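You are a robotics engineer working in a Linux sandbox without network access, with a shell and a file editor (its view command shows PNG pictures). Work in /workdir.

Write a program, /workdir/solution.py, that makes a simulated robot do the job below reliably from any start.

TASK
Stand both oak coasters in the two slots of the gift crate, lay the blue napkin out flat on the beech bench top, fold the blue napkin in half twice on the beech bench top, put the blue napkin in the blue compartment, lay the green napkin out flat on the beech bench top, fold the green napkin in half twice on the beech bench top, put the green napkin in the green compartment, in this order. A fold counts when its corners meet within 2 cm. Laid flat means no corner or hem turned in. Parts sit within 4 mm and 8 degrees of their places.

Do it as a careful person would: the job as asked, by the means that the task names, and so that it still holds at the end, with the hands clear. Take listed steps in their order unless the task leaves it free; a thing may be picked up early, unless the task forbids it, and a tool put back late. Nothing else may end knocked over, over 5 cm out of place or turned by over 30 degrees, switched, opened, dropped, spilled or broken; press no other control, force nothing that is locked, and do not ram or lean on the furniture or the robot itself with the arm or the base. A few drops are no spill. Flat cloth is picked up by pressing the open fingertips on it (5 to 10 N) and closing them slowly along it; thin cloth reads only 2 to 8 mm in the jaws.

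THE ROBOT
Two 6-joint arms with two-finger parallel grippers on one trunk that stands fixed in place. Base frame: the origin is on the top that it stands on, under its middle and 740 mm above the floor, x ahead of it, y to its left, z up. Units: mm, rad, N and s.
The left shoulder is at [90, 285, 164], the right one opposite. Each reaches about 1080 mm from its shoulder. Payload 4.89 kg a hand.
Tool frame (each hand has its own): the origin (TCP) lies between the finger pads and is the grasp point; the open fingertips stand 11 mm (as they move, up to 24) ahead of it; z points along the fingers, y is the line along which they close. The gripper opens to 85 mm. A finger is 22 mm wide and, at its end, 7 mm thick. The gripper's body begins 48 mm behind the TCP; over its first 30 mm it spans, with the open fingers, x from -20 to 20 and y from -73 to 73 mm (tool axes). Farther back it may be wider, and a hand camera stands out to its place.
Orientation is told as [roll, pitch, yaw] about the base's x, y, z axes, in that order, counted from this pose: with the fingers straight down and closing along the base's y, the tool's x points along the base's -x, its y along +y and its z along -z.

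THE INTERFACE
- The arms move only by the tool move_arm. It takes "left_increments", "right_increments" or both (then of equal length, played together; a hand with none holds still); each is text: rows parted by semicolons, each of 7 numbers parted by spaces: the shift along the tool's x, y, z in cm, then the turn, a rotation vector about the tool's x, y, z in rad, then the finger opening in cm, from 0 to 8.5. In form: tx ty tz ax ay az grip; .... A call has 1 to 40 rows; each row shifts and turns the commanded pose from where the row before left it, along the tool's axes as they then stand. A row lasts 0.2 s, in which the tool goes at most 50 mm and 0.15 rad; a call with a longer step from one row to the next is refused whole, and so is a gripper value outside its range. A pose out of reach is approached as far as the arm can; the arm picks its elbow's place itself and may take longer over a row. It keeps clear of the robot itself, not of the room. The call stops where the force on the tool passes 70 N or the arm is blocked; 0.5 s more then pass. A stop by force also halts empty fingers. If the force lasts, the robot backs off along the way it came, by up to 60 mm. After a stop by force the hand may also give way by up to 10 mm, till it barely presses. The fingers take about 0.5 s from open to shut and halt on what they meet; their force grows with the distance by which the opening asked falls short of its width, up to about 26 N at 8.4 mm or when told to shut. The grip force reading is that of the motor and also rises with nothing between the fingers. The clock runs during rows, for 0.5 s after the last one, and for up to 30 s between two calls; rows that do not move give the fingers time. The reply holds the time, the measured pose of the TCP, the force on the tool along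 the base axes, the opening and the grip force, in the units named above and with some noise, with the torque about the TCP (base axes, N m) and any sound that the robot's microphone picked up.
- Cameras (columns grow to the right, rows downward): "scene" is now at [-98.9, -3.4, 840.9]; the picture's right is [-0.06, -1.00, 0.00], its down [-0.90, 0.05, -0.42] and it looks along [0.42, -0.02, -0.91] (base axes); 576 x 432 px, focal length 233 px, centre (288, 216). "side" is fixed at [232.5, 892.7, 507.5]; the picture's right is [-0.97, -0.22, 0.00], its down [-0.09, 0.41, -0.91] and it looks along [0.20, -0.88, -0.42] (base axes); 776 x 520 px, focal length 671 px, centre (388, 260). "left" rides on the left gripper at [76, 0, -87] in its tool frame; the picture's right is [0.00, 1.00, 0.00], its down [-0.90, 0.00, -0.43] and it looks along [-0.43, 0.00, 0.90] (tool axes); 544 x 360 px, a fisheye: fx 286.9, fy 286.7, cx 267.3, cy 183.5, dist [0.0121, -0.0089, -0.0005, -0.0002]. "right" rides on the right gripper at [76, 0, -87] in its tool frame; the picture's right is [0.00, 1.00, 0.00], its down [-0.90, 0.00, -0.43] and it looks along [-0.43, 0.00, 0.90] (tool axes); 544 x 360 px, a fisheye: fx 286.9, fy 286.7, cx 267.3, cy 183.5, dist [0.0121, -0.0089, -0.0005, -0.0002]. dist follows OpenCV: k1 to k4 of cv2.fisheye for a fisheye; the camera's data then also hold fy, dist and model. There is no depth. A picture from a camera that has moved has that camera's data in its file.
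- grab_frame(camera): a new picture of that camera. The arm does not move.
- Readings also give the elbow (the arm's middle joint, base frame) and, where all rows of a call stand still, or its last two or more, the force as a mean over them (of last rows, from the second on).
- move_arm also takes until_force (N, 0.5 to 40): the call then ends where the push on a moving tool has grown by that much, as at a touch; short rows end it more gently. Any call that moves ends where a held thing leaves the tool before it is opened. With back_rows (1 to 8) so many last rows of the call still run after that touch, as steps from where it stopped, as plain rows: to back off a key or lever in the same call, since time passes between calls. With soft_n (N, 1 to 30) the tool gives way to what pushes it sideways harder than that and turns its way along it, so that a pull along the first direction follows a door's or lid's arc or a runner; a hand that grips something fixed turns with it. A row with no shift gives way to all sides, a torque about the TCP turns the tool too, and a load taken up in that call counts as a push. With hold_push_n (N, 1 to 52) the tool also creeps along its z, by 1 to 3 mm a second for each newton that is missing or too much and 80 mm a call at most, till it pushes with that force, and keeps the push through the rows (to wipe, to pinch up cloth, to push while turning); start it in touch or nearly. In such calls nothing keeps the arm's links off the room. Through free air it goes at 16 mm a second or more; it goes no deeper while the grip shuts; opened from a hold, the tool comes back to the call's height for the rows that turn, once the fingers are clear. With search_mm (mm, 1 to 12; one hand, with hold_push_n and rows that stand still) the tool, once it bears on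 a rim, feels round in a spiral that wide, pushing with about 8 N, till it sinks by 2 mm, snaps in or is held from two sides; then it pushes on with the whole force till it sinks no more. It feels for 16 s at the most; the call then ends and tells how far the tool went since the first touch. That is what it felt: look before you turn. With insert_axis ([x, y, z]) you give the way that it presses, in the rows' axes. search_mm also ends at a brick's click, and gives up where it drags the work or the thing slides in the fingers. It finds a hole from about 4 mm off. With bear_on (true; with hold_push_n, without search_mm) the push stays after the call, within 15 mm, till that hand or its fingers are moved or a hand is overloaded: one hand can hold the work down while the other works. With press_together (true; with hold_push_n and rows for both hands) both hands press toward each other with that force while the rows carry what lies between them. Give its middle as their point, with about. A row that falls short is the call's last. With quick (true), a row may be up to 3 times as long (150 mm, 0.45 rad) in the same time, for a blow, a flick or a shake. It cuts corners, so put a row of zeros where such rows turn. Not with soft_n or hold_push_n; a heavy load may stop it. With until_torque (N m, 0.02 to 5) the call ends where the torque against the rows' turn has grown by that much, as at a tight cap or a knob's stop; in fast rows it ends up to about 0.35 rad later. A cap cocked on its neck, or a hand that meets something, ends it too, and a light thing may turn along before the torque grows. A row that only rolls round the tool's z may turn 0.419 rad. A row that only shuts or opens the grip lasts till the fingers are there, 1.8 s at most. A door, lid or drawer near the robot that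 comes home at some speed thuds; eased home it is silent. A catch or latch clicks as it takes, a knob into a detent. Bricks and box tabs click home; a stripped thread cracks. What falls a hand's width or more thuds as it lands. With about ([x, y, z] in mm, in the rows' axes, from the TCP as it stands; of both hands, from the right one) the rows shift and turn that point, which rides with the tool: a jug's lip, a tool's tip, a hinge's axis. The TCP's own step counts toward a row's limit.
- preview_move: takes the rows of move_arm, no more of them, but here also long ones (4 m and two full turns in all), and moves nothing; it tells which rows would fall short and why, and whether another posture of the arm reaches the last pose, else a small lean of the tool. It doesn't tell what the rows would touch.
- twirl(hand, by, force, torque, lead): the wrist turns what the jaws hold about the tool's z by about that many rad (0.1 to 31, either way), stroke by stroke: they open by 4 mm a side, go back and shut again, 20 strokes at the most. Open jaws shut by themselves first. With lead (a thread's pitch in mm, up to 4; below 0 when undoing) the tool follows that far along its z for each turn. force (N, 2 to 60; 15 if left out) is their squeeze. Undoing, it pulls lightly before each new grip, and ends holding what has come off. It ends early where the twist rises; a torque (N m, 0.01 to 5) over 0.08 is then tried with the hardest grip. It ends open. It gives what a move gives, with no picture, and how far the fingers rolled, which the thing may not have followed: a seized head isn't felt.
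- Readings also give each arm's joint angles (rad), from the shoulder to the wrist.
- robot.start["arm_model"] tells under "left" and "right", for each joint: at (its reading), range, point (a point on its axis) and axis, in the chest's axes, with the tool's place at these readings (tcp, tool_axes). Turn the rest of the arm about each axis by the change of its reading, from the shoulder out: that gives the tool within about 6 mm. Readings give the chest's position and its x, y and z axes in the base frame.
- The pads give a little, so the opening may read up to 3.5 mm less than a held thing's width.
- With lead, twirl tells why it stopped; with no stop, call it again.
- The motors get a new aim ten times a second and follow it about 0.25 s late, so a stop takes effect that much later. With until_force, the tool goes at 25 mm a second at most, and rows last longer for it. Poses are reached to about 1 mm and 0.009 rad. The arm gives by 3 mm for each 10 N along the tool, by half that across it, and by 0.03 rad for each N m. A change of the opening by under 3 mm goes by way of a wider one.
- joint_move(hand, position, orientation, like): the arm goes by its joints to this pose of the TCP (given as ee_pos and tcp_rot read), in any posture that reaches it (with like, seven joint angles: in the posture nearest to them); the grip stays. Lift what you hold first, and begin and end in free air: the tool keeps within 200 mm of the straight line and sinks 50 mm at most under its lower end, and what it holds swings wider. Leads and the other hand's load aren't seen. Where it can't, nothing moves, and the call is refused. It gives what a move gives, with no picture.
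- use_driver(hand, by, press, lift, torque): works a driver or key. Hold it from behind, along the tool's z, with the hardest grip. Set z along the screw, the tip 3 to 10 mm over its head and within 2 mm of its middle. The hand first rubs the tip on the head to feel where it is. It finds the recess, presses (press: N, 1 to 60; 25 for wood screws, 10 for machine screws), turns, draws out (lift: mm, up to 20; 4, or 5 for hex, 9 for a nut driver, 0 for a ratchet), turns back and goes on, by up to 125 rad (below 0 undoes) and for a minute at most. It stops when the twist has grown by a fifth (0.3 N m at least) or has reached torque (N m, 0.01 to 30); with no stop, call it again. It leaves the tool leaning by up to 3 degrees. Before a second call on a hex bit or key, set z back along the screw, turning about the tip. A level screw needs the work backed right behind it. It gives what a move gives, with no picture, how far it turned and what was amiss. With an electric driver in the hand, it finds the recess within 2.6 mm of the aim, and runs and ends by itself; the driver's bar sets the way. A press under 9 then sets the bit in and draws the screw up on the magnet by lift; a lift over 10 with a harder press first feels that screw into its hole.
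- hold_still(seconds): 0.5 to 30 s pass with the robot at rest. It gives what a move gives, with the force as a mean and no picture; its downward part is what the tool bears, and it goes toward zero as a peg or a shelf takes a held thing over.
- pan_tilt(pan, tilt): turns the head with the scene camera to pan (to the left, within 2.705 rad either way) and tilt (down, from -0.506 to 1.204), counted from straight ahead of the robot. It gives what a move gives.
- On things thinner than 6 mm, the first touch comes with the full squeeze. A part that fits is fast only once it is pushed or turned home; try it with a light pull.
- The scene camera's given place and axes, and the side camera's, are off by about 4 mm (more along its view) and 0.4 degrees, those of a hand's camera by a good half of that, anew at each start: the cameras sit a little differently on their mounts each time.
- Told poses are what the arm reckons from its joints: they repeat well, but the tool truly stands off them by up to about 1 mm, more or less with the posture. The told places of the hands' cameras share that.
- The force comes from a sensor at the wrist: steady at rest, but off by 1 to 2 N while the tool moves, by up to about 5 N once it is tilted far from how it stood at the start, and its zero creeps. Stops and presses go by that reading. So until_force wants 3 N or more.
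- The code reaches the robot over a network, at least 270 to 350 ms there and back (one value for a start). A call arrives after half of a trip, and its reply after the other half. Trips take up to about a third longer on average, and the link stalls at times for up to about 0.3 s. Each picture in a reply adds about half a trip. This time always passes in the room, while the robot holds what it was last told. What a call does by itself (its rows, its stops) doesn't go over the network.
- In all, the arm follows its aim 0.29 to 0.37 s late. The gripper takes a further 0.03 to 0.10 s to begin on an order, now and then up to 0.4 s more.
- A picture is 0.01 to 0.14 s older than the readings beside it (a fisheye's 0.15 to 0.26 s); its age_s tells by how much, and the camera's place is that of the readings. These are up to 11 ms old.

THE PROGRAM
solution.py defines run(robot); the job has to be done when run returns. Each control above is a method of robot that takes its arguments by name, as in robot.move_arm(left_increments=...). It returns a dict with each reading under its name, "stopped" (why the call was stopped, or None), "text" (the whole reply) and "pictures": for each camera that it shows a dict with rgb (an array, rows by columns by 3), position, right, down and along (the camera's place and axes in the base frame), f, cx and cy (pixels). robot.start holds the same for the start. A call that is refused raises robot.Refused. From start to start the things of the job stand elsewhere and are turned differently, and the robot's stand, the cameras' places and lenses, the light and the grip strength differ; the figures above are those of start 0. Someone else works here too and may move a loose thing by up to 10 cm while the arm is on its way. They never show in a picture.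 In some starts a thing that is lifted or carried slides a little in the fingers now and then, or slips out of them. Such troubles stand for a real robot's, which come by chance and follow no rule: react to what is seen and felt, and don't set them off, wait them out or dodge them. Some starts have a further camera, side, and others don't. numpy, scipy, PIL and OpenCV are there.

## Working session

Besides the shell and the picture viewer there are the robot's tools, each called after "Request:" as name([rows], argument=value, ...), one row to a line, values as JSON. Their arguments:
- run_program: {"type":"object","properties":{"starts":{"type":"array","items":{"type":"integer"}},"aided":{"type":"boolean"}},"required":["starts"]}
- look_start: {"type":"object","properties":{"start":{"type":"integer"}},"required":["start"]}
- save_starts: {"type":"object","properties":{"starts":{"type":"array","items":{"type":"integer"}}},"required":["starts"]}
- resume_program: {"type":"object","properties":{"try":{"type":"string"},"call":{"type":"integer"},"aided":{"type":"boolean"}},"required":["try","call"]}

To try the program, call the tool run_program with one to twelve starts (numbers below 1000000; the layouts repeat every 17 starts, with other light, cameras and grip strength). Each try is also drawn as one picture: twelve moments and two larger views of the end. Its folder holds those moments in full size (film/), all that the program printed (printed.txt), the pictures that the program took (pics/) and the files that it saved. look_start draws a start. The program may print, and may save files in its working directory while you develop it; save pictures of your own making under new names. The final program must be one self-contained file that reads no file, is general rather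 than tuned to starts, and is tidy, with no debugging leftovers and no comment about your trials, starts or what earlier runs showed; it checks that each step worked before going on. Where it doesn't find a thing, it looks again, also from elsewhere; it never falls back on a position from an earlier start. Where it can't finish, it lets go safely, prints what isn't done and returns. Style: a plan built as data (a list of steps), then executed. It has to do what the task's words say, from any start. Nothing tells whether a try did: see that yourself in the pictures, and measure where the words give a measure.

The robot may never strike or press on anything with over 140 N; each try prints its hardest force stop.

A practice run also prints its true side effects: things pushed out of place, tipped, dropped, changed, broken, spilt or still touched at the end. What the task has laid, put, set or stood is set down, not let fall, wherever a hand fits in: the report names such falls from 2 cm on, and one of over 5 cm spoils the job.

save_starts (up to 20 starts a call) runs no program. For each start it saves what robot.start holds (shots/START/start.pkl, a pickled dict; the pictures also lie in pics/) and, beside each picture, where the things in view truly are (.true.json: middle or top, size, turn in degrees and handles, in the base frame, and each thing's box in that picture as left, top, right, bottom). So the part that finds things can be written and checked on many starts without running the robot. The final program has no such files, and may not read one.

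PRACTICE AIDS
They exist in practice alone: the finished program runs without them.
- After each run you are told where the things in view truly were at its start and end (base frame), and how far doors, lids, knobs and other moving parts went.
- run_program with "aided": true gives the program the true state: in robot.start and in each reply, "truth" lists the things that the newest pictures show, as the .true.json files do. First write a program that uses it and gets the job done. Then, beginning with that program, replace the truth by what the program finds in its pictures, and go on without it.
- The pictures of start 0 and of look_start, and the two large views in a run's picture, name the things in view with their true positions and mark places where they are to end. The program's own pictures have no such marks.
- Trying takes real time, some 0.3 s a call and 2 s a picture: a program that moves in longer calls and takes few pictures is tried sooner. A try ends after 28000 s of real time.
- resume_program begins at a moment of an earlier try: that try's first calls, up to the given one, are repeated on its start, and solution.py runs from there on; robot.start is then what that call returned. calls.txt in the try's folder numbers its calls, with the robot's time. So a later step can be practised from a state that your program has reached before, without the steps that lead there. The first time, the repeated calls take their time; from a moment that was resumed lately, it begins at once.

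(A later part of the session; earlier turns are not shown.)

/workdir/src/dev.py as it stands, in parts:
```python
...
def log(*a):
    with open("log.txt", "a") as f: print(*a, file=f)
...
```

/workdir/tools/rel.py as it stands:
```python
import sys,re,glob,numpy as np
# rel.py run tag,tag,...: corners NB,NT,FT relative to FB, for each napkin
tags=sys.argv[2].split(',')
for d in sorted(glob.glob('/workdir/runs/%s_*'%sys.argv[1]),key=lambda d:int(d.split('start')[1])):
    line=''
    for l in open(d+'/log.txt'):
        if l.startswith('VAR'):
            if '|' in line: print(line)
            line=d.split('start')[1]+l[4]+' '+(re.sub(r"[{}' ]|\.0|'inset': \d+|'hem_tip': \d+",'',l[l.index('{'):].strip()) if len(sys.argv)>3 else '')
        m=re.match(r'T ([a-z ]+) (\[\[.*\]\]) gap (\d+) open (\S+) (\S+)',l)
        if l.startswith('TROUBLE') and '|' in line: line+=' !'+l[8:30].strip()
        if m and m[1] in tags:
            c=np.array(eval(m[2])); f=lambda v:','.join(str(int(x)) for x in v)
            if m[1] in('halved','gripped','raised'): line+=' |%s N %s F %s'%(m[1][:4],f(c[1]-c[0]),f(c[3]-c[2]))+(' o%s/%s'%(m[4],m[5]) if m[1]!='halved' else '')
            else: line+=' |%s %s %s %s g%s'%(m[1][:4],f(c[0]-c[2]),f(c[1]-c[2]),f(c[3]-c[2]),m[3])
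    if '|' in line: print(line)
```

```bash
cd /workdir; python3 tools/rel.py 042 quartered,regripped,lifted,lowered,stowed v | sed -E 's/,?(inset|hem_tip|open2|flap|sweep|hover):[0-9]+//g'; grep -h "^T regripped" runs/042_*/log.txt | sed 's/.*open//' | tr '\n' ';'; cat tools/after.py | head -30
```

```text
84b  |quar -5,8,12 15,13,0 0,22,-3 g24 |regr -2,7,7 14,13,3 1,22,-2 g22 |lift 31,-1,25 30,10,5 7,21,6 g40 |lowe 34,8,21 26,15,0 5,25,0 g41 |stow 48,10,15 46,15,-1 6,26,-1 g51
84g ,open3:80 |quar -38,-7,13 0,4,26 -3,4,5 g42 |regr -29,0,26 7,0,6 -4,4,0 g41 |lift -9,6,62 -3,20,8 -8,12,9 g63 |lowe 1,8,27 26,8,6 21,-2,4 g33 |stow 3,11,27 30,14,0 21,-1,0 g38
85b  |quar -2,-6,15 11,-1,0 -1,3,1 g20 |regr -5,-15,21 10,-6,7 -4,2,1 g26 |lift 23,-13,29 9,-3,7 -2,5,14 g39 |lowe 38,-7,7 25,-1,0 -2,3,0 g42 |stow 48,2,10 25,-2,1 -1,1,1 g50
85g ,open3:80 |quar 8,-8,10 6,-6,7 2,0,0 g15 |regr 5,-17,4 8,-8,3 2,-1,0 g18 |lift 2,-7,15 2,-4,5 0,0,1 g17 |lowe 21,-8,2 26,-4,0 20,-1,0 g26 |stow 37,2,1 41,-4,0 31,-11,0 g41
86b ,across:0 |quar 11,-17,8 14,4,0 13,-1,0 g23 |regr 2,-11,7 7,4,0 13,-5,5 g17 |lift 4,21,31 10,18,7 14,15,11 g38 |lowe -21,29,19 3,17,3 15,3,0 g48 |stow 3,31,16 -1,14,0 14,5,-1 g35
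86g ,open3:44,across:0,spot:[12,12] |quar -2,0,28 -1,-1,13 -46,-32,6 g59 |regr -13,-6,34 -15,1,20 -46,-38,-2 g60 |lift -17,-5,78 -8,-18,7 -47,-37,6 g84 |lowe 141,23,37 147,8,6 10,-40,33 g148 |stow 148,35,29 153,9,6 10,-40,33 g157
88b ,open3:40,spot:[12,12] |quar 0,-5,14 0,-1,9 0,1,1 g15 |regr -33,-15,34 -1,-1,12 0,2,1 g50 |lift -29,-15,78 0,0,11 0,3,2 g85 |lowe 130,-74,26 47,-30,15 0,4,-8 g155 |stow 145,-58,-18 46,-30,15 0,3,-8 g158
90b ,open3:80 |quar -10,-5,5 -10,-21,9 -21,5,0 g30 |regr -5,-9,1 8,-26,0 -22,2,3 g41 |lift 8,-2,34 1,-18,7 2,6,27 g35 |lowe 7,2,6 19,-21,0 7,5,0 g29 |stow 13,11,0 13,-13,0 6,5,0 g24
90g  |quar -44,-72,7 43,44,3 48,60,1 g161 |regr -32,-67,7 17,41,4 27,56,2 g137 |lift -16,-61,8 12,48,-4 13,56,-22 g124 |lowe -36,-59,13 22,42,16 22,48,0 g122 |stow -69,-56,14 20,55,10 21,63,0 g150
91b ,open3:80 |quar -17,18,16 -1,26,26 -7,35,0 g37 |regr -12,5,17 14,5,8 -5,32,0 g34 |lift 20,22,52 21,29,6 0,44,22 g60 |lowe 19,24,18 21,32,-2 2,48,-2 g48 |stow 39,33,21 55,34,0 23,46,0 g65
92b ,open3:44,across:0,spot:[12,12] |quar -23,27,12 3,25,0 -13,32,0 g37 |regr -22,11,8 2,21,1 -13,30,0 g33 |lift -19,-9,14 2,24,0 -14,31,0 g43 |lowe 153,-94,-14 95,3,6 21,28,9 g181 |stow 162,-87,-12 97,4,8 21,29,9 g184
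92g ,across:0 |quar -14,-4,19 6,-1,11 6,0,5 g25 |regr -17,1,14 5,6,6 5,2,0 g26 |lift -18,46,45 7,25,5 1,17,2 g67 |lowe -20,50,23 4,37,1 -6,28,1 g59 |stow -11,61,21 3,50,1 -7,31,1 g65
93b ,open3:44,across:0,spot:[12,12] |quar 16,12,31 11,9,28 15,37,-6 g45 |regr -17,27,20 -9,17,29 13,34,1 g39 |lift 3,22,53 15,12,38 13,33,-3 g58 |lowe 150,-41,10 162,-86,-3 3,43,-17 g205 |stow 171,-29,11 172,-67,0 6,44,-17 g200
93g ,across:0 |quar 0,-13,31 1,-6,1 -1,2,0 g34 |regr 0,-5,19 -1,-7,1 -2,1,0 g20 |lift 5,18,24 -1,5,15 -2,0,3 g30 |lowe 8,39,17 2,36,6 0,9,0 g43 |stow 15,44,9 8,40,-1 0,5,-1 g47
94b ,spot:[8,22] |quar -26,-3,25 -20,-6,6 1,-2,2 g36 |regr -17,-14,19 -20,-10,2 0,-3,7 g29 |lift -21,-16,60 -43,-9,24 -22,4,0 g66 |lowe 127,-80,-6 125,-78,-23 5,4,2 g150 |stow 134,-70,-12 126,-78,-26 5,4,2 g152
94g ,open3:40,spot:[12,12] |quar -36,0,26 -32,10,21 -22,-3,21 g44 |regr -38,-9,26 -34,17,13 -29,-8,14 g47 |lift -32,-11,71 -45,24,32 -27,-8,14 g79 |lowe 116,20,44 120,45,14 0,5,25 g129 |stow 133,22,37 119,46,14 1,1,25 g140
95b ,spot:[8,22] |quar -4,51,12 21,53,13 32,61,1 g69 |regr 12,46,30 15,48,10 32,60,3 g68 |lift 7,54,41 15,57,14 12,74,-10 g76 |lowe 10,50,32 15,53,12 11,69,-6 g70 |stow -5,60,19 43,53,6 16,66,-6 g69
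95g ,open3:40,spot:[12,12] |quar 5,-7,10 8,-8,3 0,-3,3 g13 |regr -9,-9,14 6,-7,3 -1,-2,2 g19 |lift -10,-40,36 4,-8,2 0,-2,4 g55 |lowe 137,-76,22 -11,-70,13 6,-6,0 g158 |stow 159,-41,12 -11,-68,14 7,-5,0 g172
 85.1 8.8; 8.3 84.8; 84.3 8.4; 8.1 85.2; 84.3 4.1; 4.1 84.7; 85.0 1.4; 84.0 7.8; 3.7 85.1; 83.2 4.1; 85.3 2.2; 4.7 85.3; 84.5 2.4; 7.2 83.5; 84.8 8.9; 3.5 84.5; 84.3 6.8; 1.7 83.6;import sys,glob,json,os,re,numpy as np,cv2
from PIL import Image, ImageDraw
sys.path.insert(0,'/workdir/src')
from geo import *
# after.py 'runglob' 'ACT text regex' before|after res cols size [colour]: top views of the napkin before/after each such act
runs=sorted(sum([glob.glob('/workdir/runs/'+g) for g in sys.argv[1].split(',')],[])); pat=sys.argv[2]; when=sys.argv[3].split(','); res=float(sys.argv[4]); cols=int(sys.argv[5]); size=float(sys.argv[6]); colour=sys.argv[7] if len(sys.argv)>7 else ''
tiles=[]
for d in runs:
    acts=[(l[4:].split(' napkin t')[0],int(l.split()[-1])) for l in open(d+'/log.txt') if l.startswith('ACT')]+[('end',10**6)]
    fs=[(json.load(open(f[:-3]+'json')),f) for f in sorted(glob.glob(d+'/snaps/*_lookat_*.png'))]
    for (name,c0),(_,c1) in zip(acts,acts[1:]):
        if not re.fullmatch(pat,name): continue
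        for w in when:
            sel=[x for x in fs if (x[0]['call']<=c0 if w=='before' else c0<x[0]['call']<=c1)]
            if not sel: continue
            j,f=sel[-1] if w=='before' else [x for x in sel if x[0]['colour']==sel[0][0]['colour']][-1]
            if colour not in j['colour']: continue
            n=int(size/res); j['rgb']=np.array(Image.open(f).convert('RGB')); v=View(j)
            t=[t for t in j.get('truth') or [] if t['name']==j['colour']]
            c=np.array(t[0]['own_corners'],float) if t else None
            mid=np.array(t[0]['centre'][:2]) if t else np.array([230,0])
            m=(np.arange(n)-n/2)*res
            im=cv2.remap(v.rgb,v.pixels(grid(mid[0]-m,mid[1]-m),3.0).astype(np.float32),None,cv2.INTER_CUBIC).astype(np.float32)
            g=np.median(im[n//2-n//8:n//2+n//8,n//2-n//8:n//2+n//8].reshape(-1,3),0).max()
            im=np.clip(170+(im-g)*float(os.environ.get('GAIN',2.0))*150/g,0,255).astype(np.uint8)
            i=Image.fromarray(im); dr=ImageDraw.Draw(i)
            if t:
                for q in c:
                    u,w2=n/2+(mid[1]-q[1])/res,n/2+(mid[0]-q[0])/res
                    dr.ellipse([u-2,w2-2,u+2,w2+2],fill=(255,0,0) if q[2]<5 else (0,0,0))
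```

```bash
cd /workdir; cat > tools/flat.py <<'E'
import sys,re,glob,numpy as np
# flat.py run: the rounds of laying out, a line a napkin
for d in sorted(glob.glob('/workdir/runs/%s_*'%sys.argv[1]),key=lambda d:int(d.split('start')[1])):
    line='';on=False
    for l in open(d+'/log.txt'):
        if l.startswith('VAR'):
            if line: print(line)
            line=d.split('start')[1]+l[4]; on=True
        if l.startswith('T flat'): on=False
        if not on: continue
        if l.startswith('seen'):
            m=re.search(r'dents \[(.*?)\].*TRUE (.*)',l); t=eval(m[2])
            if t: line+=' o%d d%d z%d'%(t[0][1]*100,max(float(x) for x in m[1].split()),max(c[2] for c in t[0][0]))
        elif l.startswith('tip'): line+=' SHAKE'
        elif l.startswith('hems [('): line+=' HEM'
        elif l.startswith(('SMOOTH','STROKE','DONE')): line+=' '+l[:6].strip()
        elif l.startswith('TROUBLE'): line+=' !'+l[8:28].strip()
    print(line)
E
python3 tools/flat.py 042
```

```text
84b o23 d20 z9 SHAKE o73 d31 z32 HEM o94 d14 z2 SMOOTH o97 d11 z1
84g o25 d13 z63 SHAKE o62 d19 z8 HEM o95 d27 z18 SMOOTH o97 d29 z19
85b o23 d19 z9 SHAKE o49 d104 z4 HEM o90 d9 z7 SMOOTH o97 d5 z5 DONE n
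85g o19 d24 z42 SHAKE o50 d92 z2 HEM o95 d5 z4 SMOOTH o96 d4 z4 DONE n
86b o23 d22 z9 SHAKE o46 d13 z25 HEM o93 d7 z20 SMOOTH o94 d9 z18
86g o35 d30 z7 SHAKE o68 d33 z14 HEM o91 d33 z12 SMOOTH o96 d35 z12
87b o23 d19 z9 SHAKE o79 d25 z2 HEM o86 d19 z9 SMOOTH o94 d12 z3 SHAKE o62 d154 z16
88b o23 d20 z9 SHAKE o74 d32 z16 HEM o94 d10 z1 SMOOTH o98 d5 z1 DONE n
88g o21 d25 z12 SHAKE o28 d18 z22 SHAKE o42 d18 z5 HEM o44 d12 z3
89b o23 d19 z9 SHAKE o45 d20 z6 HEM o51 d40 z7 HEM !the right hand lost o48 d32 z12 SHAKE o52 d37 z5
90b o23 d21 z9 SHAKE o46 d21 z6 HEM o76 d20 z6 HEM o92 d10 z6
90g o28 d23 z23 SHAKE o35 d17 z4 SHAKE o76 d24 z11 HEM o92 d21 z5
91b o23 d20 z9 SHAKE o62 d37 z3 HEM o89 d15 z3 SMOOTH o92 d10 z3
91g o18 d23 z27 SHAKE o48 d13 z6 HEM o80 d20 z10 SMOOTH o80 d25 z4
92b o23 d19 z9 SHAKE o49 d8 z2 HEM o95 d5 z9 SMOOTH o99 d3 z5 DONE n
92g o39 d31 z11 SHAKE o72 d23 z13 HEM o89 d28 z23 SMOOTH o96 d30 z18 STROKE o97 d7 z13 DONE n
93b o23 d23 z9 SHAKE o42 d35 z15 SHAKE o69 d47 z4 HEM o92 d17 z28
93g o17 d26 z41 SHAKE o56 d5 z13 HEM o96 d8 z10 SMOOTH o98 d7 z11 DONE n
94b o23 d19 z9 SHAKE o63 d11 z2 HEM o97 d8 z10 SMOOTH o99 d5 z8 DONE n
94g o31 d15 z10 SHAKE o79 d33 z17 HEM o93 d27 z23 SMOOTH o95 d27 z23
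95b o23 d20 z9 SHAKE o62 d9 z14 HEM o96 d5 z3 SMOOTH o97 d5 z4 DONE n
95g o22 d18 z52 SHAKE o62 d18 z15 HEM o73 d8 z12 HEM o94 d5 z10
```

```bash
cd /workdir; ls; wc -l src/*.py
```

```text
exp
pics
runs
shots
solution.py
src
src_old
start0
tools
view
  117 src/bench.py
  114 src/coasters.py
   51 src/dev.py
    9 src/devrun.py
  168 src/geo.py
   38 src/kin.py
  178 src/motion.py
  556 src/napkin.py
   68 src/plan.py
  220 src/sight.py
 1519 total
```

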